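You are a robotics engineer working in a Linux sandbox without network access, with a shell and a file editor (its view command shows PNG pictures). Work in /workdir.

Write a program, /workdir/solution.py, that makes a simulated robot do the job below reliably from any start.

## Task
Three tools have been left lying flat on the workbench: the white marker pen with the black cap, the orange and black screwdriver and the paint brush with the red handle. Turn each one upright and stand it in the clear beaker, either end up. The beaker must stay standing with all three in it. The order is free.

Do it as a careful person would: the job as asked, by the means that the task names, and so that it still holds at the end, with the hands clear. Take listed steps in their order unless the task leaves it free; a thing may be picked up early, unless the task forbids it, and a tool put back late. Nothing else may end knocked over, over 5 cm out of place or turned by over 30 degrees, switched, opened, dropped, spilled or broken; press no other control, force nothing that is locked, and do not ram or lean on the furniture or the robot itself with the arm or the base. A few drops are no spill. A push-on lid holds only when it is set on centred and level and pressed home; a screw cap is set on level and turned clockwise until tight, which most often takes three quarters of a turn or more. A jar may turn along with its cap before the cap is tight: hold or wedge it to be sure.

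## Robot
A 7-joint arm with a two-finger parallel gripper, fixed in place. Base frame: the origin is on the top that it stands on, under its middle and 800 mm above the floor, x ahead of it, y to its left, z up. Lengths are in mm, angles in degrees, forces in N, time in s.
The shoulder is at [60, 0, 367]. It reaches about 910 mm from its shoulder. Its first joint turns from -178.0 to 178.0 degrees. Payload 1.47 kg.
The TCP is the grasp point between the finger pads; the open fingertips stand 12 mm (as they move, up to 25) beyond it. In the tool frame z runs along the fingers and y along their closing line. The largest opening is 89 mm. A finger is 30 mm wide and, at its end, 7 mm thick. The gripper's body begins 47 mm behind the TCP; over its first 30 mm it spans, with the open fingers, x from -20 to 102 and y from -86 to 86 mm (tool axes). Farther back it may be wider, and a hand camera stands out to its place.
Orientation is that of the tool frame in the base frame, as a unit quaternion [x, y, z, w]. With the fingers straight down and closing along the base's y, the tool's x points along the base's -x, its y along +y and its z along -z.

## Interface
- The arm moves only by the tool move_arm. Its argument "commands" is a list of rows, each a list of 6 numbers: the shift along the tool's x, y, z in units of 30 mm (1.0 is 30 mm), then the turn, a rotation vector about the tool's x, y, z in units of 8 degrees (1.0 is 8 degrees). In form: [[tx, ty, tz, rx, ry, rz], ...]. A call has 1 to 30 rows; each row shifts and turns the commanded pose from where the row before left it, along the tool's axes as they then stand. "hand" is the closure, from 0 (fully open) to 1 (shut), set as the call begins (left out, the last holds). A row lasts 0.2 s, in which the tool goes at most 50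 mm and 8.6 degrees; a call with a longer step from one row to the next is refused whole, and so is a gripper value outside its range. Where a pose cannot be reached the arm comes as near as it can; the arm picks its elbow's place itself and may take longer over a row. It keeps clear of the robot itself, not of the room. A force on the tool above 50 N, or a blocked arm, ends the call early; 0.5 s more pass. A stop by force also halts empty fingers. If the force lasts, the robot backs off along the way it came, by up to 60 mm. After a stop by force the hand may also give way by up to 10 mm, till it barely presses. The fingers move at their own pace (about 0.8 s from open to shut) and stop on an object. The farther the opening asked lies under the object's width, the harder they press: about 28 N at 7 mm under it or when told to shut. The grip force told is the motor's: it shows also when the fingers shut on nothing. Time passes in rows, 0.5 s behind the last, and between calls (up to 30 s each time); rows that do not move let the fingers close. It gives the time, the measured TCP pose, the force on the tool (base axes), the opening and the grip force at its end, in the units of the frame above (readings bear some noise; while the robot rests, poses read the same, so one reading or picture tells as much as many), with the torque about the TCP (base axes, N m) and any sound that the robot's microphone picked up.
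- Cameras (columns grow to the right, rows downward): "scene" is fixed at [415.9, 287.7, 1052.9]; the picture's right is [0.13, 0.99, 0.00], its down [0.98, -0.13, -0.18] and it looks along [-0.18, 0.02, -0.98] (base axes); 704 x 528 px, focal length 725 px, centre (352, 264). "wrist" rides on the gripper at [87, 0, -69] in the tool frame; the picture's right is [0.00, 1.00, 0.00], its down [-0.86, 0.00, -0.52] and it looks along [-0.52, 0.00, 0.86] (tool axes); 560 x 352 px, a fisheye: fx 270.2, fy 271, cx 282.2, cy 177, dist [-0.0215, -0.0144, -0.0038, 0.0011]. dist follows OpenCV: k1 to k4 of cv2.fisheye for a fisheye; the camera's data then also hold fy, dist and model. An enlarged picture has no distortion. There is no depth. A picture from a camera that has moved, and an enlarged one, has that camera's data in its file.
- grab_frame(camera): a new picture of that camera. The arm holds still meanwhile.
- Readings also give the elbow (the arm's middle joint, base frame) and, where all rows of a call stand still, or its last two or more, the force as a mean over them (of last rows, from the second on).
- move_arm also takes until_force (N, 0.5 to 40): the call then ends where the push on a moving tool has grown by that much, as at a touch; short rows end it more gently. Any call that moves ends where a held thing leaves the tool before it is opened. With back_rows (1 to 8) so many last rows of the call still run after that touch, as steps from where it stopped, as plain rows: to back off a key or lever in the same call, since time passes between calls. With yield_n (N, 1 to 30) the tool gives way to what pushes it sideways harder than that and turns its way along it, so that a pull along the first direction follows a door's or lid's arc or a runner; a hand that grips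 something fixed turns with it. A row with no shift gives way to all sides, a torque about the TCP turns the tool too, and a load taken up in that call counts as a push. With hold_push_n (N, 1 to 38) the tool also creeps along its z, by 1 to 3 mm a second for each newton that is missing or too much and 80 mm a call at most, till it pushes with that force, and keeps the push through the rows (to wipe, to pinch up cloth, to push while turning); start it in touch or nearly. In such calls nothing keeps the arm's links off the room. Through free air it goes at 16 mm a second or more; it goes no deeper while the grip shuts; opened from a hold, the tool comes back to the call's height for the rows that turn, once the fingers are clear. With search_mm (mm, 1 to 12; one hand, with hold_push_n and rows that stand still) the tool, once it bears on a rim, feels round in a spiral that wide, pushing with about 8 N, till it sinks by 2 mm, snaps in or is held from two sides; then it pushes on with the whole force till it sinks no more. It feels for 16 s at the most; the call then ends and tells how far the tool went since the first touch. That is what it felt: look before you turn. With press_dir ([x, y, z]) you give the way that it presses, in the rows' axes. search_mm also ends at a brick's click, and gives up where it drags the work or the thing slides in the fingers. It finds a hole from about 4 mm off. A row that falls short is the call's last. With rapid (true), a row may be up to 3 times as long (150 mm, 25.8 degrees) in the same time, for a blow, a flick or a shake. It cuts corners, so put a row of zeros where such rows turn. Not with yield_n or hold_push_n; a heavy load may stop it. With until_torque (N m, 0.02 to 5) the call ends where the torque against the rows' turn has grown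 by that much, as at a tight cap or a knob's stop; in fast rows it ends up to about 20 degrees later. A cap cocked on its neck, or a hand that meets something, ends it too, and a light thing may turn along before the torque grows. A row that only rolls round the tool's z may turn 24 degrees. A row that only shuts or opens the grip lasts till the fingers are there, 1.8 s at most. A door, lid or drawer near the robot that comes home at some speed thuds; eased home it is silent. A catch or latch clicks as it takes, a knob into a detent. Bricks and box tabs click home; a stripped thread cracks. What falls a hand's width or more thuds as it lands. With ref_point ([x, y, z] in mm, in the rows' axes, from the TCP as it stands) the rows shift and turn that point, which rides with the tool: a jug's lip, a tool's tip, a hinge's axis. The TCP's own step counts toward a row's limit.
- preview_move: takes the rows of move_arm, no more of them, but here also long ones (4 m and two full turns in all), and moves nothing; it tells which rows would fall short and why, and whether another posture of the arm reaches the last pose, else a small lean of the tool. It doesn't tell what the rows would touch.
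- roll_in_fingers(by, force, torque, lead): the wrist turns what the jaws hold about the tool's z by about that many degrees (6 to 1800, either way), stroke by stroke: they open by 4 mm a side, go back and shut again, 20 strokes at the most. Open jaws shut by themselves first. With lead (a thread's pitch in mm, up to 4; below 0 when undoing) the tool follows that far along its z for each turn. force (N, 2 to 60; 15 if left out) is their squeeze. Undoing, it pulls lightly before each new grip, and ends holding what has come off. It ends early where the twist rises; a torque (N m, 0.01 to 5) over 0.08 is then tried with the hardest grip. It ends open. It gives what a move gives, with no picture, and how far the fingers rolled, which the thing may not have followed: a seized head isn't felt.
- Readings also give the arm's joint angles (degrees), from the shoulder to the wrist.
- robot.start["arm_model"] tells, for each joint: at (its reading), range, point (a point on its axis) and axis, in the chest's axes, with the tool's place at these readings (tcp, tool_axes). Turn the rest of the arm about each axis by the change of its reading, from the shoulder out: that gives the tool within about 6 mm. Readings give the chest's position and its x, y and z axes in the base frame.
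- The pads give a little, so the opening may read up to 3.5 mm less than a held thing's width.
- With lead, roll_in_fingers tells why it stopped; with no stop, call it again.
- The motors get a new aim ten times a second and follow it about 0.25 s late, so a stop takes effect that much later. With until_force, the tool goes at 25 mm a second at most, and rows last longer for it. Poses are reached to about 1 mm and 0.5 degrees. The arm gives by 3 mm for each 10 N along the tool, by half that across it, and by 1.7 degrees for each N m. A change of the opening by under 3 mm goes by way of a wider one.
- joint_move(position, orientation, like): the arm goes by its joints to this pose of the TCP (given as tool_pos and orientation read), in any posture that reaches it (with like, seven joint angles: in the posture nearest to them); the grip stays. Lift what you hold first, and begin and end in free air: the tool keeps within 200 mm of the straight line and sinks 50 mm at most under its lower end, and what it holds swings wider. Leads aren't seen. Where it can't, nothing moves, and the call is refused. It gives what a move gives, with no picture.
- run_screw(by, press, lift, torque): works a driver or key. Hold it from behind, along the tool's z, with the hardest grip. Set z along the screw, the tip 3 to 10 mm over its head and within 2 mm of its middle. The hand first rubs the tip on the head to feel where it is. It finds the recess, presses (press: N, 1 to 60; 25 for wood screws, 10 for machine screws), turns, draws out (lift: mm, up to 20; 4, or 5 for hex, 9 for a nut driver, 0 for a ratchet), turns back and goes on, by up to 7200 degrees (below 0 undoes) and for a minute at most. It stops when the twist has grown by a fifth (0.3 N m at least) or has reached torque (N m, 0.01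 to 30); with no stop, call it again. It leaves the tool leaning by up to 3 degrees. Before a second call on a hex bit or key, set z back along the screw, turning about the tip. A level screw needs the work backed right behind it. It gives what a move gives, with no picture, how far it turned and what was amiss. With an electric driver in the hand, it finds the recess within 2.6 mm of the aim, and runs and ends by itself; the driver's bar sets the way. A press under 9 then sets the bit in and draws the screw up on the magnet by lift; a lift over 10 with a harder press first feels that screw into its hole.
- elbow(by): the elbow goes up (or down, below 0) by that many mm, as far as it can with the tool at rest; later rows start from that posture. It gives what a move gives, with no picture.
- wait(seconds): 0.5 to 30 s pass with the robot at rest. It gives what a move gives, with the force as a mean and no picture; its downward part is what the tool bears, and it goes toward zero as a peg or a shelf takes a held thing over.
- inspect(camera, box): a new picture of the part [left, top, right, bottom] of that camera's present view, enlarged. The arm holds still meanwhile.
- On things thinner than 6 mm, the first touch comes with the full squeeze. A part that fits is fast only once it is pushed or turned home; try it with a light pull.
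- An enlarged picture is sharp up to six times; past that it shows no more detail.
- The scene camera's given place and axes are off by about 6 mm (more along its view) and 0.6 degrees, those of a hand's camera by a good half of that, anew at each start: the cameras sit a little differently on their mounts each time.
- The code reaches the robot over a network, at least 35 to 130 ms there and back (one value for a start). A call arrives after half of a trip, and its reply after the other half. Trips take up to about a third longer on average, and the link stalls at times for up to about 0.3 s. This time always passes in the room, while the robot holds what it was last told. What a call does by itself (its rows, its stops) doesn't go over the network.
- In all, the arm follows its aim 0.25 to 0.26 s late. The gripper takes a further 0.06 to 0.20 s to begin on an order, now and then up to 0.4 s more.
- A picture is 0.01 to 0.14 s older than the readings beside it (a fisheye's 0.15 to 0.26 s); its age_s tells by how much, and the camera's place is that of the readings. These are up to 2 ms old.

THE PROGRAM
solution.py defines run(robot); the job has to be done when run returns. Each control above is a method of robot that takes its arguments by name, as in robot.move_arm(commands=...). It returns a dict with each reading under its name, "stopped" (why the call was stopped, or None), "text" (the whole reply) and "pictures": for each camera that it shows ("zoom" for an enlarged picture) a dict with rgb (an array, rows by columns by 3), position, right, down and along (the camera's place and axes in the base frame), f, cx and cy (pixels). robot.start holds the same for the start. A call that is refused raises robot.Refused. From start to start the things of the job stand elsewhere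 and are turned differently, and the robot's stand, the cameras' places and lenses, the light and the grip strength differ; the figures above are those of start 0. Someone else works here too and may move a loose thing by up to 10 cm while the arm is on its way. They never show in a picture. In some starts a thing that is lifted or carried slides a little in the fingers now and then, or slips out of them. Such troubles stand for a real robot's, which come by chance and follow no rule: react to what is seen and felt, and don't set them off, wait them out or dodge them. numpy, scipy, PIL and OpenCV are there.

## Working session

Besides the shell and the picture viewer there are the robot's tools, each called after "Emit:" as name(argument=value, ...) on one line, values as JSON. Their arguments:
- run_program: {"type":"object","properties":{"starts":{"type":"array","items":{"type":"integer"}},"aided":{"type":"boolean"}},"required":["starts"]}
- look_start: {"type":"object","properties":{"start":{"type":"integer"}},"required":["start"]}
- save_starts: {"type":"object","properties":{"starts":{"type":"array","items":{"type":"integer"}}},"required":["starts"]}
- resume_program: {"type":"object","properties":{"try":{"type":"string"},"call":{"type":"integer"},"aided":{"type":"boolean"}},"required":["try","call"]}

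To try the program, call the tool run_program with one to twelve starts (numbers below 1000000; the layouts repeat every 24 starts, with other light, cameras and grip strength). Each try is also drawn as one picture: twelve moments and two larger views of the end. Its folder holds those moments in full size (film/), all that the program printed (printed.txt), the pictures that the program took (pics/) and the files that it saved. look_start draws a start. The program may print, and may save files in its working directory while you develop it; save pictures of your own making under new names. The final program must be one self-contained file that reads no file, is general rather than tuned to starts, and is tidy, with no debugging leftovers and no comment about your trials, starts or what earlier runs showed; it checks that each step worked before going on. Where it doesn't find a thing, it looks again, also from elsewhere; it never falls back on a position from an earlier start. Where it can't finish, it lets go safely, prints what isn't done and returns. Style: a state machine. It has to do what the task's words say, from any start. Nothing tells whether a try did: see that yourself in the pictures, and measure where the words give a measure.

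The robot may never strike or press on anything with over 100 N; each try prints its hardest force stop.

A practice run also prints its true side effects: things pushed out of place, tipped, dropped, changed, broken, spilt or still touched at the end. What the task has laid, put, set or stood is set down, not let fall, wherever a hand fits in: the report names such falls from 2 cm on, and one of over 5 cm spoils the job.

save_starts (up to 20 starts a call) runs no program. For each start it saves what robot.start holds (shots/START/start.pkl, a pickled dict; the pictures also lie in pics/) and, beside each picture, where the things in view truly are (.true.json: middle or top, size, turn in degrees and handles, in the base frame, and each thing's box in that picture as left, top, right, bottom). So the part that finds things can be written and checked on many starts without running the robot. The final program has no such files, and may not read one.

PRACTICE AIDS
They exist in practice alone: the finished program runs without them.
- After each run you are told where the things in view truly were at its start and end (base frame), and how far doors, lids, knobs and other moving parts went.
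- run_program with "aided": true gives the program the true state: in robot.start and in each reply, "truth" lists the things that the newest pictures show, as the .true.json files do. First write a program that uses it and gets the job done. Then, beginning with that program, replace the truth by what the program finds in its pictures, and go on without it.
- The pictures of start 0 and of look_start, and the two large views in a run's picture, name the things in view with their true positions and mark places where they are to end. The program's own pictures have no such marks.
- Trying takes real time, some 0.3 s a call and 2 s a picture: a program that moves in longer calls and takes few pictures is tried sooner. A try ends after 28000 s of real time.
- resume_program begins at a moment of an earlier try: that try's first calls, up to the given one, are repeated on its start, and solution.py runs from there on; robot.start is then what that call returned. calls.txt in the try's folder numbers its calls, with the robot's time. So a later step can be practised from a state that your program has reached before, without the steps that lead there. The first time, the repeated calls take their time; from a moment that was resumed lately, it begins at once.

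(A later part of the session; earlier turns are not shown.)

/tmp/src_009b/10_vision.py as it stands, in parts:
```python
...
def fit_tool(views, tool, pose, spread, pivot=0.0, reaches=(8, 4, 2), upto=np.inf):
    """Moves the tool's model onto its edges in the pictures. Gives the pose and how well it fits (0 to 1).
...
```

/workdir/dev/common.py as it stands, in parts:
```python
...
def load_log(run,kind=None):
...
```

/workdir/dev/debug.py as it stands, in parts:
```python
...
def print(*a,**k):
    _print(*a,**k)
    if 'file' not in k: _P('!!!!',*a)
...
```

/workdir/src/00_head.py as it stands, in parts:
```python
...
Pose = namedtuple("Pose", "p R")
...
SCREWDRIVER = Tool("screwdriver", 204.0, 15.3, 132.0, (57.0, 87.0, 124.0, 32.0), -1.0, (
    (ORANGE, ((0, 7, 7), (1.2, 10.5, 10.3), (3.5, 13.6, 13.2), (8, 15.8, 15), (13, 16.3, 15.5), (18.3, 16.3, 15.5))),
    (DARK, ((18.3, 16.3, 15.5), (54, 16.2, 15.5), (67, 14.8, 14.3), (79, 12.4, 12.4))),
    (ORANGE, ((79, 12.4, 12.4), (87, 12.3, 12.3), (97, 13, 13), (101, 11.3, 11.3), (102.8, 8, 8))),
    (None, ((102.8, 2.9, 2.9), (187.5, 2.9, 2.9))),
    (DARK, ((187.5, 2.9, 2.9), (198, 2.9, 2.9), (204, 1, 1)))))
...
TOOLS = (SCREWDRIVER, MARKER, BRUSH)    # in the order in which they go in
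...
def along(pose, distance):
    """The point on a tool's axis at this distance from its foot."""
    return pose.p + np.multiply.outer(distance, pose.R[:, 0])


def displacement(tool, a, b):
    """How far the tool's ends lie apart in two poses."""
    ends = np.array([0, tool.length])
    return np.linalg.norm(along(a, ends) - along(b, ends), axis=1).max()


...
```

```bash
cd /workdir && grep -v "lying\|== survey\|== choose" runs/010_start6/trace.txt | cut -c1-200 | sed -n 12,95p
```

```text
   52 #32 == carry screwdriver 
      route: top 225 inland 12 turn 173.0
      held q 0.74 foot moved [0.3 0.8 0.8] turn [ 0.   0.3 -0.5] err [-1.7 -1.3  1.2] tilt 89.7 (true 91)
      beaker [358.  443.7] q 0.64/6 last 0.63 err [-0.9  0.3]
   59 #35 == aim screwdriver (np.float64(150.0), array([-0.3,  0.7,  0.2, -0.3]), array([13.7, -7.9, 13.7, -7.9]), 'room', np.float64(14.1))
      held q 0.87 foot moved [0.6 0.5 0.9] turn [-0.   0.4 -0.5] err [-1.4 -1.7  1.2] tilt 89.1 (true 90)
      beaker [360.2 441.8] q 0.43/6 last 0.43 err [ 1.3 -1.6]
   66 #41 == insert screwdriver 
      held q 0.89 foot moved [1.1 0.8 2.1] turn [-0.   0.9 -0.5] err [-2.  -1.3  1.3] tilt 88.7 (true 90)
      beaker [357.7 443.3] q 0.50/6 last 0.50 err [-1.2 -0.1]
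   75 #45 == release screwdriver 
      [stop] #47 move_arm stopped in row 12: the force on the tool changed by as much  F [0.1, -0.6, 0.2] z 140.2 w 6.4
   80 #47 == draw_back screwdriver 
      beaker [361.4 441.4] q 0.62/6 last 0.61 err [-1.5  0.1]
   88 #52 == check screwdriver 
      beaker [361.4 441.6] q 0.70/6 last 0.69 err [-1.4  0.3]
      beaker [360.9 440.8] q 0.64/6 last 0.64 err [-1.9 -0.4]
      standing screwdriver q 0.76 foot [10.  -7.4  1.6] mouth [10.3 -7.4] was [13.8 -7.9] [13.5 -7.7] err [ 1.7 -3.2  0.6] tilt 89.8 (true 93)
      most room for marker pen 5.1
   97 #58 == approach marker pen ((72.0, 0, 7, False), 'RELAY')
  114 #66 == grip marker pen 
  118 #70 == lay_down marker pen 
      route: top 129 inland 136 turn 46.0
  126 #74 == let_go marker pen 
      beaker [361.4 441.4] q 0.64/6 last 0.64 err [-1.5  0.2]
  134 #79 == check marker pen 
      beaker [361.4 441.6] q 0.69/6 last 0.69 err [-1.4  0.4]
      beaker [361.2 440.9] q 0.65/6 last 0.65 err [-1.7 -0.4]
      standing screwdriver q 0.77 foot [10.  -7.4  1.8] mouth [10.2 -7.2] was [10.  -7.4] [10.3 -7.4] err [ 1.7 -3.   0.8] tilt 89.8 (true 93)
      most room for marker pen 5.1
  144 #85 == approach marker pen ((118.0, 42, 0, False), '')
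  159 #92 == grip marker pen 
!!!! The marker pen has slipped out of the fingers.
  164 #96 == after_drop marker pen 
      beaker [361.4 441.4] q 0.64/6 last 0.64 err [-1.5  0.1]
  173 #100 == check marker pen 
      beaker [361.5 441.7] q 0.69/6 last 0.69 err [-1.4  0.4]
      beaker [361.  441.1] q 0.64/6 last 0.64 err [-1.8 -0.1]
      standing screwdriver q 0.76 foot [ 9.9 -7.3  1.9] mouth [10.2 -7.2] was [10.  -7.4] [10.2 -7.2] err [ 1.6 -2.8  0.9] tilt 89.8 (true 93)
      most room for marker pen 5.0
  184 #106 == approach marker pen ((118.0, 42, 0, False), '')
  201 #114 == grip marker pen 
      held q 0.92 foot moved [1.1 0.2 0.9] turn [-0.   0.4  0.3] err [-0.3 -0.7 -0.7] tilt -0.4 (true 0)
  208 #122 == carry marker pen 
      route: top 269 inland -7 turn 209.0
      held q 0.88 foot moved [ 1.5 -1.4 -3.8] turn [ 0.  -1.9  0.6] err [ 0.1 -0.1  0.9] tilt 88.0 (true 87)
      beaker [362.1 441.5] q 0.69/6 last 0.69 err [-0.8  0.3]
  218 #126 == aim marker pen (np.float64(127.5), array([-13.3,  11.3, -13.9,  10.2]), array([-1.4, 21.4, 12.1, 17.7]), 'room', np.float64(5.0))
      held q 0.92 foot moved [ 0.9 -0.8 -4.6] turn [ 0.  -2.2 -0.2] err [-0.6 -1.3 -0.3] tilt 88.4 (true 88)
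      beaker [361.8 441.9] q 0.66/6 last 0.65 err [-1.1  0.6]
  225 #132 == insert marker pen 
      held q 0.87 foot moved [ 1.  -0.9 -3.7] turn [ 0.  -1.8 -0.1] err [-0.5 -0.7  0.3] tilt 88.9 (true 89)
      beaker [362.1 441. ] q 0.53/6 last 0.53 err [-0.8 -0.3]
  234 #136 == release marker pen 
      [stop] #138 move_arm stopped in row 11: the force on the tool changed by as much  F [0.4, -0.2, 1.1] z 130.7 w 17.0
  241 #138 == draw_back marker pen 
      beaker [361.5 441.2] q 0.55/6 last 0.55 err [-1.3 -0.1]
  251 #144 == check marker pen 
      beaker [361.7 441.5] q 0.61/6 last 0.61 err [-1.2  0.2]
      beaker [361.1 440.9] q 0.60/6 last 0.60 err [-1.8 -0.4]
      standing marker pen q 0.72 foot [ 0.9 20.1  5. ] mouth [17.  15.4] was [-0.9 21.5] [12.4 18.4] err [-1.3 -0.7  0.2] tilt 79.2 (true 79)
      standing screwdriver q 0.68 foot [ 9.8 -7.4  2.1] mouth [10.  -7.4] was [ 9.9 -7.3] [10.2 -7.2] err [ 1.3 -3.2  1.1] tilt 89.9 (true 93)
      most room for paint brush 2.9
  259 #150 == approach paint brush ((147.0, 0, 0, False), 'RELAY')
  271 #157 == grip paint brush 
  278 #163 == lay_down paint brush 
      route: top 89 inland 138 turn 34.0
      [stop] #167 move_arm stopped in row 5: the force on the tool changed by as much a F [0.1, -0.6, -0.5] z 24.8 w 51.1
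  285 #167 == let_go paint brush 
      beaker [361.5 441.2] q 0.59/6 last 0.59 err [-1.4 -0.1]
  293 #172 == check paint brush 
      beaker [361.6 441.7] q 0.65/6 last 0.65 err [-1.2  0.4]
      beaker [361.5 441.1] q 0.73/6 last 0.73 err [-1.3 -0.2]
      standing marker pen q 0.71 foot [ 0.7 20.2  5.5] mouth [16.8 15.5] was [ 0.9 20.1] [17.  15.4] err [-1.2 -0.5  0.6] tilt 79.2 (true 79)
      standing screwdriver q 0.71 foot [ 9.7 -7.5  2.4] mouth [ 9.8 -7.2] was [ 9.8 -7.4] [10.  -7.4] err [ 1.4 -3.   1.4] tilt 89.8 (true 93)
      most room for paint brush 2.9
  303 #178 == approach paint brush ((147.0, 42, 0, False), '')
  314 #185 == grip paint brush 
      held q 0.99 foot moved [-1.6 -0.4  0.3] turn [-0.   0.1 -0.2] err [-1.  -0.3 -0.3] tilt -0.1 (true 0)
  322 #193 == carry paint brush 
      route: top 223 inland 153 turn 161.0
      held q 1.00 foot moved [-1.4  0.3 -2.4] turn [-0.  -0.9 -0. ] err [-0.9  0.3  0.3] tilt 89.1 (true 90)
      beaker [361.9 440.2] q 0.67/6 last 0.67 err [-1.  -1.1]
  330 #196 == aim paint brush (np.float64(352.5), array([-17.2,   2.4, -17.3,   2.2]), array([-17.2,   2.4, -17.3,   2.2]), 'room', np.float64(3.3))
```

```bash
cd /workdir && cat > dev/t_pitch.py <<'E'
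exec(open('/workdir/dev/common.py').read())
for tool in TOOLS:
  R=[]
  for run in sorted(glob.glob('runs/009_*')+glob.glob('runs/010_*')):
    L=[e for e in load_log(run,'lying') if e['tool']==tool.name]
    seen=set()
    for s,a,b in zip(L,L[1:],L[2:]):
        if s['views'][0].rgb.shape[1]!=704 or a['views'][0].rgb.shape[1]==704 or b['views'][0].rgb.shape[1]==704 or not a['result']: continue
        if b['result'] and displacement(tool,Pose(*a['result']),Pose(*b['result']))>5: continue
        key=tuple(np.round(a['views'][0].camera.p/30))
        if key in seen: continue
        seen.add(key)
        pose,q=fit_tool(a['views']+b['views'],tool,Pose(*a['result']),(20,20,20,0,15,15),tool.length/2,(5,3,2,2))
        R.append((q,pose.p[2],along(pose,tool.length)[2],np.degrees(np.arcsin(pose.R[2,0]))))
  R=np.array(R); print(tool.name,len(R),'median q, foot z, top z, pitch',np.median(R,0),'sd',R.std(0))
  if tool is SCREWDRIVER: print(R)
E
python dev/t_pitch.py
```

```text
screwdriver 25 median q, foot z, top z, pitch [ 0.91 17.3   9.02 -3.06] sd [0.12 1.29 3.11 1.13]
[[ 0.92 16.9  14.65 -0.63]
 [ 0.94 16.44 10.9  -1.55]
 [ 0.92 16.4  11.45 -1.39]
 [ 0.92 15.56 12.13 -0.96]
 [ 0.89 17.3   5.21 -3.4 ]
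 [ 0.95 15.88 10.79 -1.43]
 [ 0.96 18.24 10.42 -2.2 ]
 [ 0.82 17.09  4.83 -3.44]
 [ 0.92 15.99 12.08 -1.1 ]
 [ 0.92 18.18  9.02 -2.58]
 [ 0.91 20.24  9.25 -3.09]
 [ 0.94 17.28  9.56 -2.17]
 [ 0.94 17.12 12.07 -1.42]
 [ 0.67 18.77  5.62 -3.69]
 [ 0.67 18.09  5.42 -3.56]
 [ 0.72 19.1   8.21 -3.06]
 [ 0.74 18.85  4.44 -4.05]
 [ 0.71 19.98  3.44 -4.65]
 [ 0.71 19.29  4.05 -4.28]
 [ 0.89 16.75  4.97 -3.31]
 [ 0.95 16.03 10.58 -1.53]
 [ 0.94 16.83 10.45 -1.79]
 [ 0.52 19.04  7.23 -3.32]
 [ 0.78 17.97  6.49 -3.23]
 [ 0.79 18.24  5.23 -3.66]]
marker pen 20 median q, foot z, top z, pitch [0.87 8.26 8.49 0.11] sd [0.06 0.67 1.   0.64]
paint brush 30 median q, foot z, top z, pitch [ 0.9   8.25 10.11  0.42] sd [0.11 1.04 1.29 0.44]
```

```bash
cd /workdir && for r in runs/010_*; do echo $r; grep -v "lying\|== survey\|== choose\|beaker \[\|standing\|== check" $r/trace.txt | grep -B4 "slipped" | cut -c1-170; done; grep -n "" runs/010_start6/calls.txt | sed -n 92,98p | cut -c1-330
```

```text
runs/010_start10
runs/010_start11
runs/010_start5
  422 #258 == grip paint brush 
  428 #264 == lay_down paint brush 
      route: top 89 inland 87 turn 77.0
      [stop] #267 move_arm stopped in row 7: the held thing left the tool; the commanded pose is now the measured one F [-0.3, -0.4, 0.7] z 49.3 w 0.0
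!!!! The paint brush has slipped out of the fingers.
--
      most room for paint brush 3.3
  458 #277 == approach paint brush ((147.0, 42, 0, False), '')
  469 #284 == grip paint brush 
      [stop] #290 move_arm stopped in row 4: the held thing left the tool; the commanded pose is now the measured one F [1.7, 0.1, 0.1] z 107.8 w 0.1
!!!! The paint brush has slipped out of the fingers.
runs/010_start6
  126 #74 == let_go marker pen 
      most room for marker pen 5.1
  144 #85 == approach marker pen ((118.0, 42, 0, False), '')
  159 #92 == grip marker pen 
!!!! The marker pen has slipped out of the fingers.
--
  472 #280 == put_back marker pen 
  472 #280 == lay_down marker pen 
      route: top 264 inland 28 turn 177.0
      [sound] ['heard: thud']
!!!! The marker pen has slipped out of the fingers.
--
  628 #370 == grip paint brush 
  635 #376 == lay_down paint brush 
      route: top 89 inland 136 turn 4.0
      [stop] #377 move_arm stopped in row 1: the held thing left the tool; the commanded pose is now the measured one F [0.3, -0.9, 0.7] z 103.2 w 0.0
!!!! The paint brush has slipped out of the fingers.
--
      most room for paint brush 3.0
  659 #388 == approach paint brush ((147.0, 42, 0, False), '')
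  671 #395 == grip paint brush 
      [stop] #401 move_arm stopped in row 3: the held thing left the tool; the commanded pose is now the measured one F [1.2, 1.1, 1.6] z 53.9 w 0.1
!!!! The paint brush has slipped out of the fingers.
runs/010_start7
runs/010_start9
  472 #300 == approach screwdriver ((57.0, -12, 0, False), 'RELAY')
  488 #310 == approach screwdriver ((57.0, -12, 0, False), 'RELAY')
  504 #320 == approach screwdriver ((57.0, -12, 0, False), 'RELAY')
  514 #327 == grip screwdriver 
!!!! The screwdriver has slipped out of the fingers.
92:92 159.0 s inspect
93:93 159.9 s move_arm
94:94 161.1 s move_arm
95:95 162.3 s move_arm
96:96 163.7 s move_arm
97:97 164.9 s move_arm
98:98 167.9 s move_arm
```

```bash
cd /workdir && grep -v "lying\|== survey\|== choose\|== check" runs/010_start6/trace.txt | cut -c1-190 | sed -n '/#196 == aim/,$p' | grep -v "beaker \[.*q 0.[5-9]" | head -90
```

```text
  330 #196 == aim paint brush (np.float64(352.5), array([-17.2,   2.4, -17.3,   2.2]), array([-17.2,   2.4, -17.3,   2.2]), 'room', np.float64(3.3))
      held q 1.00 foot moved [-4.6  0.4 -1.6] turn [-0.  -0.6 -0.1] err [-0.1 -0.2 -0.1] tilt 89.7 (true 89)
      beaker [358.5 440.6] q 0.33/6 last 0.33 err [-4.3  0.3]
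  337 #202 == insert paint brush 
      [stop] #203 move_arm stopped in row 12: the force on the tool changed by as much  F [-0.8, -0.6, 0.8] z 240.1 w 50.8
      [stop] #204 move_arm stopped in row 3: the force on the tool changed by as much a F [0.4, -0.5, 0.5] z 240.3 w 50.8
      held q 0.98 foot moved [-4.9  0.3 -1.4] turn [ 0.  -0.5 -0.1] err [-0.7  0.3  0.4] tilt 89.8 (true 89)
!!!! The paint brush has not reached the beaker's floor.
  342 #206 == withdraw paint brush 
  346 #208 == put_back paint brush 
  346 #208 == lay_down paint brush 
      route: top 266 inland 98 turn 166.0
  357 #212 == let_go paint brush 
      beaker [351.1 435.4] q 0.39/6 last 0.34 err [-0.8 -0.1]
      standing marker pen q 0.65 foot [ 3.3 23.7  9.6] mouth [-9.9 -8.8] was [ 0.7 20.2] [16.8 15.5] err [ 8.4 -4.   3.3] tilt 67.3 (true 66)
      standing screwdriver q 0.71 foot [11.1 -4.9  1.7] mouth [ -5.1 -16.5] was [ 9.7 -7.5] [ 9.8 -7.2] err [ 1.2 -1.5 -0.6] tilt 77.8 (true 97)
      most room for paint brush -0.9
  377 #224 == approach paint brush ((147.0, 42, 0, False), '')
  391 #232 == grip paint brush 
      held q 0.99 foot moved [-1.2 -0.8 -1.1] turn [ 0.  -0.4  0.1] err [-1.  -0.3  1.2] tilt 0.6 (true 0)
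  399 #240 == carry paint brush 
      route: top 263 inland 13 turn 139.0
      held q 1.00 foot moved [-1.4 -0.7 -2.4] turn [ 0.  -0.9  0.1] err [-0.6 -0.1 -0.5] tilt 89.3 (true 90)
  407 #243 == aim paint brush (np.float64(157.5), array([-20.4,   8.2, -20.2,   8.4]), array([-20.4,   8.2, -20.2,   8.4]), 'room', np.float64(-0.8))
      held q 1.00 foot moved [-1.5 -1.2 -3. ] turn [ 0.  -1.2  0.2] err [-0.6 -0.5  0.2] tilt 89.8 (true 89)
  413 #248 == insert paint brush 
      [stop] #250 move_arm stopped in row 2: the force on the tool changed by as much a F [-0.4, -0.9, -0.4] z 226.8 w 51.2
      [stop] #251 move_arm stopped in row 3: the force on the tool changed by as much a F [0.2, -0.6, 0.2] z 226.8 w 51.2
      held q 0.96 foot moved [-0.9 -1.5 -2.3] turn [ 0.  -0.9  0.4] err [-0.8 -0.3 -0.2] tilt 89.5 (true 89)
!!!! The paint brush has not reached the beaker's floor.
  420 #253 == withdraw paint brush 
  424 #255 == put_back paint brush 
  424 #255 == lay_down paint brush 
      route: top 229 inland -13 turn 143.0
      [stop] #259 move_arm stopped in row 5: the force on the tool changed by as much a F [0.0, 0.4, 1.2] z 28.7 w 51.2
  435 #259 == let_go paint brush 
      beaker [345.1 430.5] q 0.48/6 last 0.45 err [-0.8 -0.3]
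      standing marker pen q 0.62 foot [-4.  23.3  5.3] mouth [-13.9  -9. ] was [ 3.3 23.7] [-9.9 -8.8] err [ 3.4 -1.2 -0.2] tilt 69.1 (true 66)
      standing screwdriver q 0.71 foot [13.5 -3.   1.4] mouth [  0.8 -18.4] was [11.1 -4.9] [ -5.1 -16.5] err [ 3.9 -2.7 -1. ] tilt 77.7 (true 97)
      most room for paint brush -3.3
  454 #271 == take_out paint brush 
      held q 0.87 foot moved [ 5.8 10.4 -3.7] turn [-0.  -1.8 -5.6] err [-0.6  2.7  3. ] tilt 69.0 (true 69)
  466 #278 == withdraw marker pen 
  472 #280 == put_back marker pen 
  472 #280 == lay_down marker pen 
      route: top 264 inland 28 turn 177.0
      [sound] ['heard: thud']
!!!! The marker pen has slipped out of the fingers.
  480 #282 == after_drop marker pen 
      standing screwdriver q 0.80 foot [18.7 -1.9  3.1] mouth [  0.2 -17.8] was [13.5 -3. ] [  0.8 -18.4] err [ 3.2 -1.8  0.5] tilt 74.9 (true 100)
      most room for marker pen 5.7
  501 #293 == approach marker pen ((72.0, -25, 0, True), 'RELAY')
  512 #300 == grip marker pen 
  518 #306 == lay_down marker pen 
      route: top 90 inland 136 turn 14.0
      [stop] #310 move_arm stopped in row 5: the force on the tool changed by as much a F [0.0, -0.3, 0.9] z 29.9 w 16.7
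  526 #310 == let_go marker pen 
      standing screwdriver q 0.78 foot [18.4 -1.6  3.1] mouth [  0.3 -17.9] was [18.7 -1.9] [  0.2 -17.8] err [ 3.2 -2.3  0.5] tilt 75.0 (true 100)
      most room for marker pen 5.6
  541 #321 == approach marker pen ((118.0, 42, 0, False), '')
  555 #328 == grip marker pen 
      held q 0.92 foot moved [-0.3  1.6  0.2] turn [ 0.   0.1 -0.2] err [-1.  -1.2 -0.4] tilt -0.2 (true 0)
  562 #336 == carry marker pen 
      route: top 270 inland -15 turn 183.0
      held q 0.98 foot moved [ 0.5 -0.9  0.3] turn [-0.   0.1 -0. ] err [-0.6 -0.5  0.8] tilt 89.8 (true 90)
  571 #339 == aim marker pen (np.float64(120.0), array([-10.9,  12.9, -10.8,  12.5]), array([ 4.8, 20.9, 16.7, 13.5]), 'room', np.float64(5.6))
      held q 0.85 foot moved [ 1.2 -0.7  1.4] turn [-0.   0.7 -0.3] err [-1.4  0.5  1.6] tilt 89.3 (true 90)
  577 #344 == insert marker pen 
      held q 0.81 foot moved [ 0.6 -0.9  2.1] turn [-0.   1.  -0.1] err [-1.2  0.6  0.8] tilt 89.6 (true 89)
      beaker [348.3 417.6] q 0.47/6 last 0.46 err [-0.7 -1.4]
  586 #348 == release marker pen 
      [stop] #350 move_arm stopped in row 9: the force on the tool changed by as much a F [0.7, -0.7, 0.1] z 131.1 w 16.7
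  593 #350 == draw_back marker pen 
      beaker [349.7 415.7] q 0.48/6 last 0.46 err [-1.3 -0.1]
      standing marker pen q 0.69 foot [ 4.4 21.6  5.5] mouth [22.1  8. ] was [ 4.  21.2] [15.4 14.3] err [-0.5 -0.3 -0.3] tilt 75.8 (true 75)
      standing screwdriver q 0.80 foot [18.8 -2.3  3.6] mouth [ -0.4 -17.8] was [18.4 -1.6] [  0.3 -17.9] err [ 2.8 -2.2  0.9] tilt 74.7 (true 99)
      most room for paint brush 3.2
  610 #361 == approach paint brush ((147.0, 0, 0, True), 'RELAY')
  628 #370 == grip paint brush 
  635 #376 == lay_down paint brush 
      route: top 89 inland 136 turn 4.0
      [stop] #377 move_arm stopped in row 1: the held thing left the tool; the commanded pose is now the measured one F [0.3, -0.9, 0.7] z 103.2 w 0.0
!!!! The paint brush has slipped out of the fingers.
  636 #377 == after_drop paint brush 
      standing marker pen q 0.71 foot [ 4.4 21.7  5.7] mouth [22.   8.1] was [ 4.4 21.6] [22.1  8. ] err [-0.5 -0.4 -0.2] tilt 75.8 (true 75)
      standing screwdriver q 0.80 foot [18.8 -2.1  3.8] mouth [ -0.4 -17.8] was [18.8 -2.3] [ -0.4 -17.8] err [ 2.8 -2.4  1.1] tilt 74.5 (true 99)
      most room for paint brush 3.0
  659 #388 == approach paint brush ((147.0, 42, 0, False), '')
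  671 #395 == grip paint brush 
      [stop] #401 move_arm stopped in row 3: the held thing left the tool; the commanded pose is now the measured one F [1.2, 1.1, 1.6] z 53.9 w 0.1
```

```bash
cd /workdir && wc -l src/*.py && cat src/00_head.py src/10_vision.py
```

```text
  136 src/00_head.py
  356 src/10_vision.py
   56 src/15_eyes.py
   64 src/20_bench.py
  265 src/30_arm.py
  132 src/40_plans.py
  108 src/45_beaker.py
  465 src/50_job.py
 1582 total
"""Stand the screwdriver, the marker pen and the paint brush in the clear beaker.

Lengths are in mm and angles in degrees. A pose is a position and a 3x3 matrix of axes.
A tool's own frame has its origin at the foot (the end that goes down into the beaker),
x along the tool and y across its width, which is the line the fingers close on.
"""
from collections import Counter, namedtuple
from copy import copy
from itertools import cycle, product

import cv2
import numpy as np
from scipy import ndimage
from scipy.optimize import least_squares
from scipy.spatial.transform import Rotation, Slerp

UP = np.array([0.0, 0.0, 1.0])
RED, ORANGE, DARK, LIGHT, LINE = range(5)    # what marks an edge; LINE is a thin dark line

Pose = namedtuple("Pose", "p R")

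# parts: (colour, rings); a ring is (distance from the foot, half width, half thickness).
# rest: height of the axis when lying.  grip: where it is held to be stood up.
# balance: where it is held to be laid down elsewhere.  least_room: the gap that it needs all round in the beaker.
Tool = namedtuple("Tool", "name length rest grip balance least_room parts")

SCREWDRIVER = Tool("screwdriver", 204.0, 15.3, 132.0, (57.0, 87.0, 124.0, 32.0), -1.0, (
    (ORANGE, ((0, 7, 7), (1.2, 10.5, 10.3), (3.5, 13.6, 13.2), (8, 15.8, 15), (13, 16.3, 15.5), (18.3, 16.3, 15.5))),
    (DARK, ((18.3, 16.3, 15.5), (54, 16.2, 15.5), (67, 14.8, 14.3), (79, 12.4, 12.4))),
    (ORANGE, ((79, 12.4, 12.4), (87, 12.3, 12.3), (97, 13, 13), (101, 11.3, 11.3), (102.8, 8, 8))),
    (None, ((102.8, 2.9, 2.9), (187.5, 2.9, 2.9))),
    (DARK, ((187.5, 2.9, 2.9), (198, 2.9, 2.9), (204, 1, 1)))))
MARKER = Tool("marker pen", 134.5, 8.3, 118.0, (72.0, 95.0), 2.5, (
    (DARK, ((0, 5.5, 5.5), (1, 7.2, 7.2), (3, 8.3, 8.3), (44.6, 8.4, 8.4))),
    (LIGHT, ((44.6, 8, 8), (133, 7.8, 7.8), (134.5, 7, 7)))))
BRUSH = Tool("paint brush", 221.0, 8.5, 147.0, (147.0, 79.0, 34.0), -1.0, (
    (RED, ((0, 3, 2), (2, 7, 4.3), (7, 11.8, 6.8), (16, 14.4, 8), (33, 15.5, 8.5), (56, 12.8, 8),
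           (73, 10.2, 7), (83, 10, 7), (93, 12.3, 7), (111, 20.3, 7.5), (128.8, 24.5, 8))),
    (None, ((128.8, 25.3, 8.5), (165.5, 25.3, 8.5))),
    (DARK, ((165.5, 25.7, 7.5), (221, 26.7, 7)))))
TOOLS = (SCREWDRIVER, MARKER, BRUSH)    # in the order in which they go in

RIM_RADIUS = 33.8    # middle of the dark bead round the beaker's mouth
RIM_HEIGHT = 93.5
RING_RADIUS = 24.6   # middle of the dark ring in its floor
RING_HEIGHT = 0.5
BORE_RADIUS = 30.8   # the room inside the beaker
FLOOR_HEIGHT = 3.5


# ---------------------------------------------------------------- geometry

def unit(v):
    v = np.asarray(v, float)
    return v / np.linalg.norm(v, axis=-1, keepdims=True)


def heading(angle):
    """The level unit vector(s) at this angle from the base's x."""
    a = np.radians(angle)
    return np.stack([np.cos(a), np.sin(a), np.zeros_like(a)], -1)


def bearing(v):
    return np.degrees(np.arctan2(v[..., 1], v[..., 0]))


def rotation(vector):
    return Rotation.from_rotvec(vector, degrees=True).as_matrix()


def angle_between(R0, R1):
    return np.degrees(Rotation.from_matrix(R0.T @ R1).magnitude())


def compose(a, b):
    return Pose(a.p + a.R @ b.p, a.R @ b.R)


def inverse(a):
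    return Pose(-a.R.T @ a.p, a.R.T)


def stacked(poses):
    return Pose(np.array([pose.p for pose in poses]), np.array([pose.R for pose in poses]))


def shifted(pose, by):
    return Pose(pose.p + by, pose.R)


def along(pose, distance):
    """The point on a tool's axis at this distance from its foot."""
    return pose.p + np.multiply.outer(distance, pose.R[:, 0])


def displacement(tool, a, b):
    """How far the tool's ends lie apart in two poses."""
    ends = np.array([0, tool.length])
    return np.linalg.norm(along(a, ends) - along(b, ends), axis=1).max()


def lying(tool, middle, angle):
    axis = heading(angle)
    foot = np.array([middle[0], middle[1], tool.rest]) - axis * tool.length / 2
    return Pose(foot, np.column_stack([axis, np.cross(UP, axis), UP]))


def standing(foot, mouth, side):
    """A tool's pose(s) about the beaker's centre, with its axis through these points (x, y) of the floor
    and of the mouth, and its z toward the angle `side`, from where the hand holds it."""
    foot, mouth = np.insert(foot, 2, FLOOR_HEIGHT, -1), np.insert(mouth, 2, RIM_HEIGHT, -1)
    x = unit(mouth - foot)
    y = unit(np.cross(heading(side), x))
    return Pose(foot, np.stack([x, y, np.cross(x, y)], -1))


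def at_mouth(pose):
    """Where (x, y) a standing tool's axis passes the height of the rim."""
    return along(pose, (RIM_HEIGHT - pose.p[2]) / pose.R[2, 0])[:2]


def climb(merit, samples, scatter):
    """The best row that a random search finds from these. merit(rows, coarse) is called with coarse from 1 to 0."""
    random = np.random.default_rng(0)
    for coarse in (1, 0.6, 0.3, 0.15, 0):
        best = samples[np.argsort(-merit(samples, coarse))[:40]]
        samples = np.vstack([best, random.normal(np.repeat(best, 15, 0), scatter * coarse)])
    return best[0]


def half_width(tool, distance, thickness=False):
    rings = np.vstack([rings for _, rings in tool.parts])
    return np.interp(distance, rings[:, 0], rings[:, 2 if thickness else 1])


# ---------------------------------------------------------------- pictures

SURE, LIKELY = 0.62, 0.42    # qualities of a fit: a find anywhere, and a find where the thing was expected
PLAIN_LENGTH = 160.0         # of a held or standing tool, only this much from the foot up is looked at


class View:
    """A picture, its camera, and a map of how strongly each colour shows in it."""

    def __init__(self, picture, correction=None):
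        self.picture = picture
        axes = np.column_stack([picture["right"], picture["down"], picture["along"]])
        self.nominal = Pose(np.array(picture["position"], float), axes)
        self.camera = self.nominal if correction is None else compose(self.nominal, correction)
        self.blockers = []    # sets of spheres (centres, radii) that hide what is behind them
        self.rgb = picture["rgb"].astype(np.float32)
        red, green, blue = cv2.GaussianBlur(self.rgb, (0, 0), 0.7).transpose(2, 0, 1)
        grey = (red + green + blue) / 3
        level = grey / max(np.percentile(grey, 85), 60)
        hue = (green - blue) / np.maximum(red - blue, 10)
        warmth = np.clip(((red - np.minimum(green, blue)) / (red + 25) - 0.14) / 0.3, 0, 1)
        orange = np.clip((hue - 0.22) / 0.1, 0, 1)
        self.maps = np.dstack([
            warmth * (1 - orange),
            warmth * orange * np.clip((0.72 - hue) / 0.1, 0, 1),
            np.clip((0.6 - np.maximum(red, green) / np.maximum(grey, 1) * level) / 0.35, 0, 1),
            np.log(level + 0.1)]).astype(np.float32)

    def project(self, points, camera=None):
        camera, lens = camera or self.camera, self.picture
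        x, y, z = np.moveaxis((points - camera.p) @ camera.R, -1, 0)
        if lens.get("model") == "fisheye":
            radius = np.hypot(x, y) + 1e-9
            off = np.minimum(np.arctan2(radius, z), 1.4)
            scale = off * (1 + sum(k * off ** (2 * i + 2) for i, k in enumerate(lens["dist"]))) / radius
        else:
            scale = 1 / np.maximum(z, 1e-3)
        return np.stack([lens["cx"] + lens["f"] * scale * x,
                         lens["cy"] + lens.get("fy", lens["f"]) * scale * y], -1) - 0.5

    def shows(self, pixels):
        height, width = self.rgb.shape[:2]
        return ((pixels >= 0) & (pixels <= [width - 1, height - 1])).all(-1)

    def behind(self, blockers):
        """The same view, with more things in the way."""
        view = copy(self)
        view.blockers = self.blockers + list(blockers)
        return view

    def sees(self, points):
        """Which points are in the picture and not hidden."""
        seen = self.shows(self.project(points))
        distance = np.linalg.norm(points - self.camera.p, axis=1, keepdims=True)
        for centres, radii in self.blockers:
            offsets = centres - self.camera.p
            depth = (points - self.camera.p) @ offsets.T / distance
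            seen &= ~(((offsets ** 2).sum(1) - depth ** 2 < radii ** 2) & (depth > 0) & (depth < distance)).any(1)
        return seen

    def sample(self, pixels, image=None):
        pixels = np.clip(pixels, -10, 5000).astype(np.float32)
        return cv2.remap(self.maps if image is None else image, pixels[..., 0], pixels[..., 1],
                         cv2.INTER_LINEAR, borderMode=cv2.BORDER_REPLICATE)

    def aim(self):
        """The point of the bench plane in the middle of the picture."""
        lens = self.picture
        height, width = self.rgb.shape[:2]
        ray = self.camera.R @ [width / 2 - lens["cx"], height / 2 - lens["cy"], lens["f"]]
        return self.camera.p - ray * self.camera.p[2] / min(ray[2], -1e-3)


def level_grid(middle, reach, step, height):
    offsets = np.arange(-reach, reach + step / 2, step)
    x, y = np.meshgrid(middle[0] + offsets, middle[1] + offsets, indexing="ij")
    return np.dstack([x, y, np.full_like(x, height)])


def peaks(score, spacing, count):
    """Indices of the highest local maxima."""
    tops = np.argwhere((score == ndimage.maximum_filter(score, spacing)) & (score > 0.02))
    return [tuple(i) for i in tops[np.argsort(-score[tuple(tops.T)])][:count]]


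def outline(tool, pose, eye):
    """Points, outward directions and colours of a tool's visible edges, in its own frame."""
    eye = pose.R.T @ (eye - pose.p)
    side = unit(np.cross([1.0, 0, 0], eye))
    angles = np.radians(np.arange(0, 360, 7.5))
    edges = []
    for colour, rings in tool.parts:
        if colour is None:
            continue
        rings = np.array(rings, float)
        first, last = rings[0, 0], rings[-1, 0]
        s = np.union1d(rings[:, 0], np.linspace(first, last, int((last - first) / 3) + 1))
        a, b = np.interp(s, rings[:, 0], rings[:, 1]), np.interp(s, rings[:, 0], rings[:, 2])
        skin = np.dstack(np.broadcast_arrays(s[:, None], np.outer(a, np.cos(angles)), np.outer(b, np.sin(angles))))
        rays = unit(skin - eye)
        across, slope = rays @ side, np.gradient(a, s)
        for i in np.flatnonzero((s > first + 2) & (s < last - 2) & (np.abs(slope) < 0.7)):
            for sign in (-1, 1):
                edges.append((skin[i, np.argmax(sign * across[i])], sign * side - [slope[i], 0, 0], colour))
        for ring, sign in ((0, -1), (-1, 1)):
            neighbour = half_width(tool, s[ring] + sign * 0.5)
            covered = 0 < s[ring] < tool.length - 2 and neighbour > 0.7 * a[ring]
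            if covered:
                usable = np.zeros(across.shape, bool)
                usable[ring] = skin[ring, :, 1:] @ eye[1:] > 0
            else:
                usable = np.repeat((np.abs(s - s[ring]) < 10)[:, None], len(angles), 1)
            span = np.abs(across[usable]).max()
            for share in np.linspace(-0.6, 0.6, 3 if a[ring] < 3 else 7):
                near = usable & (np.abs(across - share * span) < 0.1 * span)
                if near.any():
                    edges.append((skin[near][np.argmax(sign * rays[near][:, 0])], [sign, 0, 0], colour))
    points, normals, colours = zip(*edges)
    return np.array(points), unit(normals), np.array(colours)


def contrast(inner, middle, outer, colours):
    """How well samples across an edge fit its kind; 1 is a clear edge."""
    step = np.where(colours == LIGHT, np.abs(inner - outer) / 0.12, (inner - outer) / 0.6)
    return np.where(colours == LINE, (np.minimum(inner, outer) - middle) / 0.25, step)


def search_edges(view, points, normals, colours, reach):
    """Looks along each normal for its edge.

    Gives the pixels found, the normals in the picture (mm per pixel) and each edge's strength (0 to 1).
    """
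    pixels = view.project(points)
    per_mm = view.project(points + 0.1 * normals) * 10 - pixels * 10
    size = np.linalg.norm(per_mm, axis=1) + 1e-6
    step = max(0.15, 0.4 / np.median(size))
    span = int(round(max(1.2, 1.5 / np.median(size)) / step))
    count = int(reach / step) + 1
    offsets = np.arange(-count - 3 * span, count + 3 * span + 1) * step
    lines = view.sample(pixels[:, None] + offsets[:, None] * per_mm[:, None])
    profile = lines[np.arange(len(points)), :, np.minimum(colours, LIGHT)]
    profile = ndimage.gaussian_filter1d(profile, span * (0.7 if colours[0] == LINE else 0.5), axis=1)
    at = np.arange(3 * span, len(offsets) - 3 * span)
    apart = int(2.6 * span) if colours[0] == LINE else span
    response = contrast(profile[:, at - apart], profile[:, at], profile[:, at + apart], colours[:, None])
    best = np.argmax((response * (1 - 0.3 * (offsets[at] / (count * step)) ** 2))[:, 1:-1], 1) + 1
    before, peak, after = (response[np.arange(len(points)), best + by] for by in (-1, 0, 1))
    between = np.clip((after - before) / np.maximum(4 * peak - 2 * before - 2 * after, 1e-6), -1, 1)
    distance = offsets[at][best] + between * step
    return pixels + distance[:, None] * per_mm, per_mm / size[:, None] ** 2, np.clip(peak, 0, 1)


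def misfit(view, points, found, camera=None):
    """How far (mm) these points lie from the edges found for them."""
    pixels, normals, _ = found
    return ((view.project(points, camera) - pixels) * normals).sum(1)


def soften(errors, scale):
    """Residuals that make least squares give little weight to outliers."""
    return np.sign(errors) * np.sqrt(np.log1p((errors / scale) ** 2))


def fit_tool(views, tool, pose, spread, pivot=0.0, reaches=(8, 4, 2), upto=np.inf):
    """Moves the tool's model onto its edges in the pictures. Gives the pose and how well it fits (0 to 1).

    spread: the uncertainty of the first pose as shifts along and turns about the tool's axes (0: fixed),
    turning about the point `pivot` on its axis. Only edges nearer to the foot than `upto` count.
    """
    spread = np.array(spread, float)
    free = spread > 0
    centre = np.array([pivot, 0, 0])

    def moved(change):
        full = np.zeros(6)
        full[free] = change
        R = rotation(full[3:])
        return compose(pose, Pose(full[:3] + centre - R @ centre, R))

    def errors(change):
        now = moved(change)
        return np.concatenate([misfit(view, now.p + points @ now.R.T, found) for view, points, _, found in edges])

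    change = np.zeros(free.sum())
    for reach in reaches:
        now, edges = moved(change), []
        for view in views:
            points, normals, colours = outline(tool, now, view.camera.p)
            keep = (points[:, 0] < upto) & view.sees(now.p + points @ now.R.T)
            if keep.sum() >= 10:
                points, normals, colours = points[keep], normals[keep], colours[keep]
                edges.append((view, points, colours,
                              search_edges(view, now.p + points @ now.R.T, normals @ now.R.T, colours, reach)))
        if not edges:
            return pose, 0.0
        strength = np.concatenate([found[2] for *_, found in edges])
        change = least_squares(lambda c: np.r_[strength * soften(errors(c), reach / 3), c / spread[free]],
                               change, max_nfev=12).x
    colours = np.concatenate([colours for _, _, colours, _ in edges])
    good = strength * (np.abs(errors(change)) < 1.8)
    return moved(change), float(np.mean([good[colours == c].mean() ** 0.5 for c in set(colours)]) ** 2)


def fit_lying(view, tool, guess, reaches):
    """As fit_tool, for a tool on the bench, where a light part must also stand out from its own shadow."""
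    pose, quality = fit_tool([view], tool, guess, (20, 20, 0, 0, 0, 15), tool.length / 2, reaches)
    for rings in (rings for colour, rings in tool.parts if colour == LIGHT):
        axis = along(pose, np.linspace(rings[0][0] + 5, rings[-1][0] - 5, 20))
        lines = axis + np.outer([-10, 0, 10], pose.R[:, 1])[:, None]
        left, middle, right = view.sample(view.project(lines))[..., LIGHT]
        quality *= min(0.4 + np.mean(middle > np.maximum(left, right) + 0.03), 1)
    return pose, quality


def find_lying(view, tool, middle, reach):
    """Likely poses of a tool lying within reach of a point, best first, each with its quality."""
    step = 2.5
    grid = level_grid(middle, reach + tool.length / 2, step, tool.rest)
    pixels = view.project(grid)
    maps = view.sample(pixels) * view.shows(pixels)[..., None]
    cells = level_grid((0, 0), step * np.ceil(tool.length / 2 / step + 4), step, 0)
    colours = {colour for colour, _ in tool.parts} - {None, LIGHT}
    best, turned = np.zeros(grid.shape[:2], np.float32), np.zeros(grid.shape[:2])
    for angle in range(0, 360, 6):
        s, off = cells @ heading(angle) + tool.length / 2, np.abs(cells @ heading(angle + 90))
        body = off < half_width(tool, s)
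        scores = []
        for colour in colours:
            inside = body & np.any([(s > r[0][0]) & (s < r[-1][0]) for c, r in tool.parts if c == colour], 0)
            around = ndimage.binary_dilation(inside, iterations=3) & ~inside
            scores.append(cv2.filter2D(maps[..., colour], -1, inside / inside.sum() - around / around.sum()))
        score = np.min(scores, 0)
        turned[score > best], best = angle, np.maximum(best, score)
    found = []
    for index in peaks(best, 9, 12 if len(colours) == 1 else 4):
        if best[index] < 0.2:
            break
        start = lying(tool, grid[index], turned[index])
        guesses = [start]
        if len(colours) == 1:
            cap = along(start, 22.0)
            guesses = [lying(tool, cap + heading(turned[index] + by) * (tool.length / 2 - 22), turned[index] + by)
                       for by in (-6, 0, 6, 174, 180, 186)]
        found.append(max((fit_lying(view, tool, guess, (6, 3)) for guess in guesses), key=lambda fit: fit[1]))
    return sorted(found, key=lambda fit: -fit[1])


def beaker_edges(view, centre, reach):
    """The visible points of the beaker's rim and floor ring, about its centre, and the lines found near them."""
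    angles = np.r_[np.arange(0, 360, 4.0), np.arange(0, 360, 6.0)]
    on_rim = (np.arange(len(angles)) < 90)[:, None]
    points = np.where(on_rim, RIM_RADIUS * heading(angles) + RIM_HEIGHT * UP,
                      RING_RADIUS * heading(angles) + RING_HEIGHT * UP)
    seen = view.sees(centre + points)
    if seen.sum() < 30:
        return None
    points = points[seen]
    normals = unit(np.cross(heading(angles[seen] + 90), centre + points - view.camera.p))
    return points, search_edges(view, centre + points, normals, np.full(len(points), LINE), reach)


def fit_beaker(views, centre, reaches=(6, 3, 2), contents=()):
    """Moves the beaker's model onto its dark rings in the pictures. Gives its centre and how well it fits.

    contents: sets of spheres, about the beaker's centre, that hide parts of it.
    """
    def errors(place):
        return np.concatenate([misfit(view, np.r_[place, 0] + points, found) for view, (points, found) in edges])

    views = [view.behind((centre + points, radii) for points, radii in contents) for view in views]
    for reach in reaches:
        edges = [(view, seen) for view in views if (seen := beaker_edges(view, centre, reach))]
        if not edges:
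            return centre, 0.0
        strength = np.concatenate([found[2] for _, (_, found) in edges])
        centre = np.r_[least_squares(lambda c: strength * soften(errors(c), reach / 3), centre[:2], max_nfev=12).x, 0]
    return centre, float(strength @ (np.abs(errors(centre[:2])) < 1.5) / max(len(strength), 70))


def find_beaker(view, middle, reach, contents=()):
    """Likely centres of the beaker within reach of a point, best first, each with its quality."""
    step = 1.25
    light = cv2.GaussianBlur(view.maps[..., LIGHT], (0, 0), 0.6)
    radius = np.linalg.norm(level_grid((0, 0), 45, step, 0), axis=2)
    score = 0
    for ring, height, weight in ((RIM_RADIUS, RIM_HEIGHT, 0.65), (RING_RADIUS, RING_HEIGHT, 0.35)):
        grid = level_grid(middle, reach + 40, step, height)
        pixels = view.project(grid)
        lines = cv2.morphologyEx(view.sample(pixels, light), cv2.MORPH_BLACKHAT,
                                 cv2.getStructuringElement(cv2.MORPH_ELLIPSE, (7, 7)))
        lines = np.clip(lines / 0.3, 0, 1) * view.shows(pixels).astype(np.float32)
        off = np.abs(radius - ring)
        on, beside = off < 1.3, (off > 3) & (off < 7)
        score += weight * cv2.filter2D(lines, -1, on / on.sum() - beside / beside.sum())
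    fits = [fit_beaker([view], grid[index] * [1, 1, 0], (3, 2), contents) for index in peaks(score, 15, 5)]
    return sorted(fits, key=lambda fit: -fit[1])


def likeness(views, tool, typical, poses, depth):
    """For many poses near a typical one: how well the tool's outline shows, probing `depth` to each side of it."""
    scores = []
    for view in views:
        points, normals, colours = outline(tool, typical, view.camera.p)
        keep = (points[:, 0] < PLAIN_LENGTH) & view.sees(typical.p + points @ typical.R.T)
        points, normals, colours = points[keep], normals[keep], colours[keep]
        if not keep.any():
            continue
        inner, outer = (view.sample(view.project(poses.p[:, None] + probes @ poses.R.transpose(0, 2, 1)))
                        [:, np.arange(len(points)), colours]
                        for probes in (points - depth * normals, points + depth * normals))
        score = np.clip(contrast(inner, inner, outer, colours) * np.where(colours == LIGHT, 0.4, 1), -0.3, 1)
        scores.append(score * np.where(np.abs(normals[:, 0]) > 0.9, 1.5, 0.8))
    return np.hstack(scores).mean(1) if scores else np.zeros(len(poses.p))


def find_held(view, tool, gripped, last, pinch):
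    """The pose and quality of a tool in the fingers.

    It was `gripped` at the distance `pinch` from its foot and seen `last`; it may have slid and swung since.
    """
    def poses(moves):
        R = rotation(np.insert(moves[:, 1:], 0, 0, 1))
        p = np.outer(pinch + moves[:, 0], [1, 0, 0]) - pinch * R[:, :, 0]
        return Pose(gripped.p + p @ gripped.R.T, gripped.R @ R)

    def merit(moves, coarse):
        change = np.abs(moves - known) @ [0.004, 0.004, 0.01]
        return likeness([view], tool, last, poses(moves), 1 + 2.5 * coarse) - np.minimum(change, 0.05 + change / 4)

    since = compose(inverse(gripped), last)
    known = np.r_[along(since, pinch)[0] - pinch, Rotation.from_matrix(since.R).as_rotvec(degrees=True)[1:]]
    random = np.random.default_rng(0)
    moves = np.vstack([random.normal(known, 1, (200, 3)), random.uniform((-25, -45, -3), (25, 15, 3), (3000, 3))])
    guess = poses(climb(merit, moves, np.array([1.5, 1.2, 0.5]))[None])
    return fit_tool([view], tool, Pose(guess.p[0], guess.R[0]), (3, 0.7, 0, 0, 2, 1), pinch, (3, 2), PLAIN_LENGTH)


def find_standing(views, tool, beaker, expected):
    """A tool's pose about the centre of the beaker that it stands in, and its quality."""
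    def poses(lines):
        return shifted(standing(lines[..., :2], lines[..., 2:], bearing(expected.R[:, 2])), beaker)

    def merit(lines, coarse):
        inside = (np.linalg.norm(lines.reshape(-1, 2, 2), axis=2) < wall).all(1)
        score = likeness(views, tool, poses(np.zeros(4)), poses(lines), 1.5 + 2 * coarse)
        return score + inside - np.linalg.norm(lines - known, axis=1) / 400

    wall = BORE_RADIUS + 2 - half_width(tool, np.array([8.0, RIM_HEIGHT - 10]), thickness=True)
    known = np.r_[expected.p[:2], at_mouth(expected)]
    random = np.random.default_rng(0)
    lines = np.vstack([random.normal(known, 3, (300, 4)), random.uniform(-1, 1, (3000, 4)) * np.repeat(wall, 2)])
    pose, quality = fit_tool(views, tool, poses(climb(merit, lines, 2.5)), (1.5, 2, 2, 25 * (tool is BRUSH), 2, 2),
                             50.0, (3, 2), PLAIN_LENGTH)
    return shifted(pose, -beaker), quality
```

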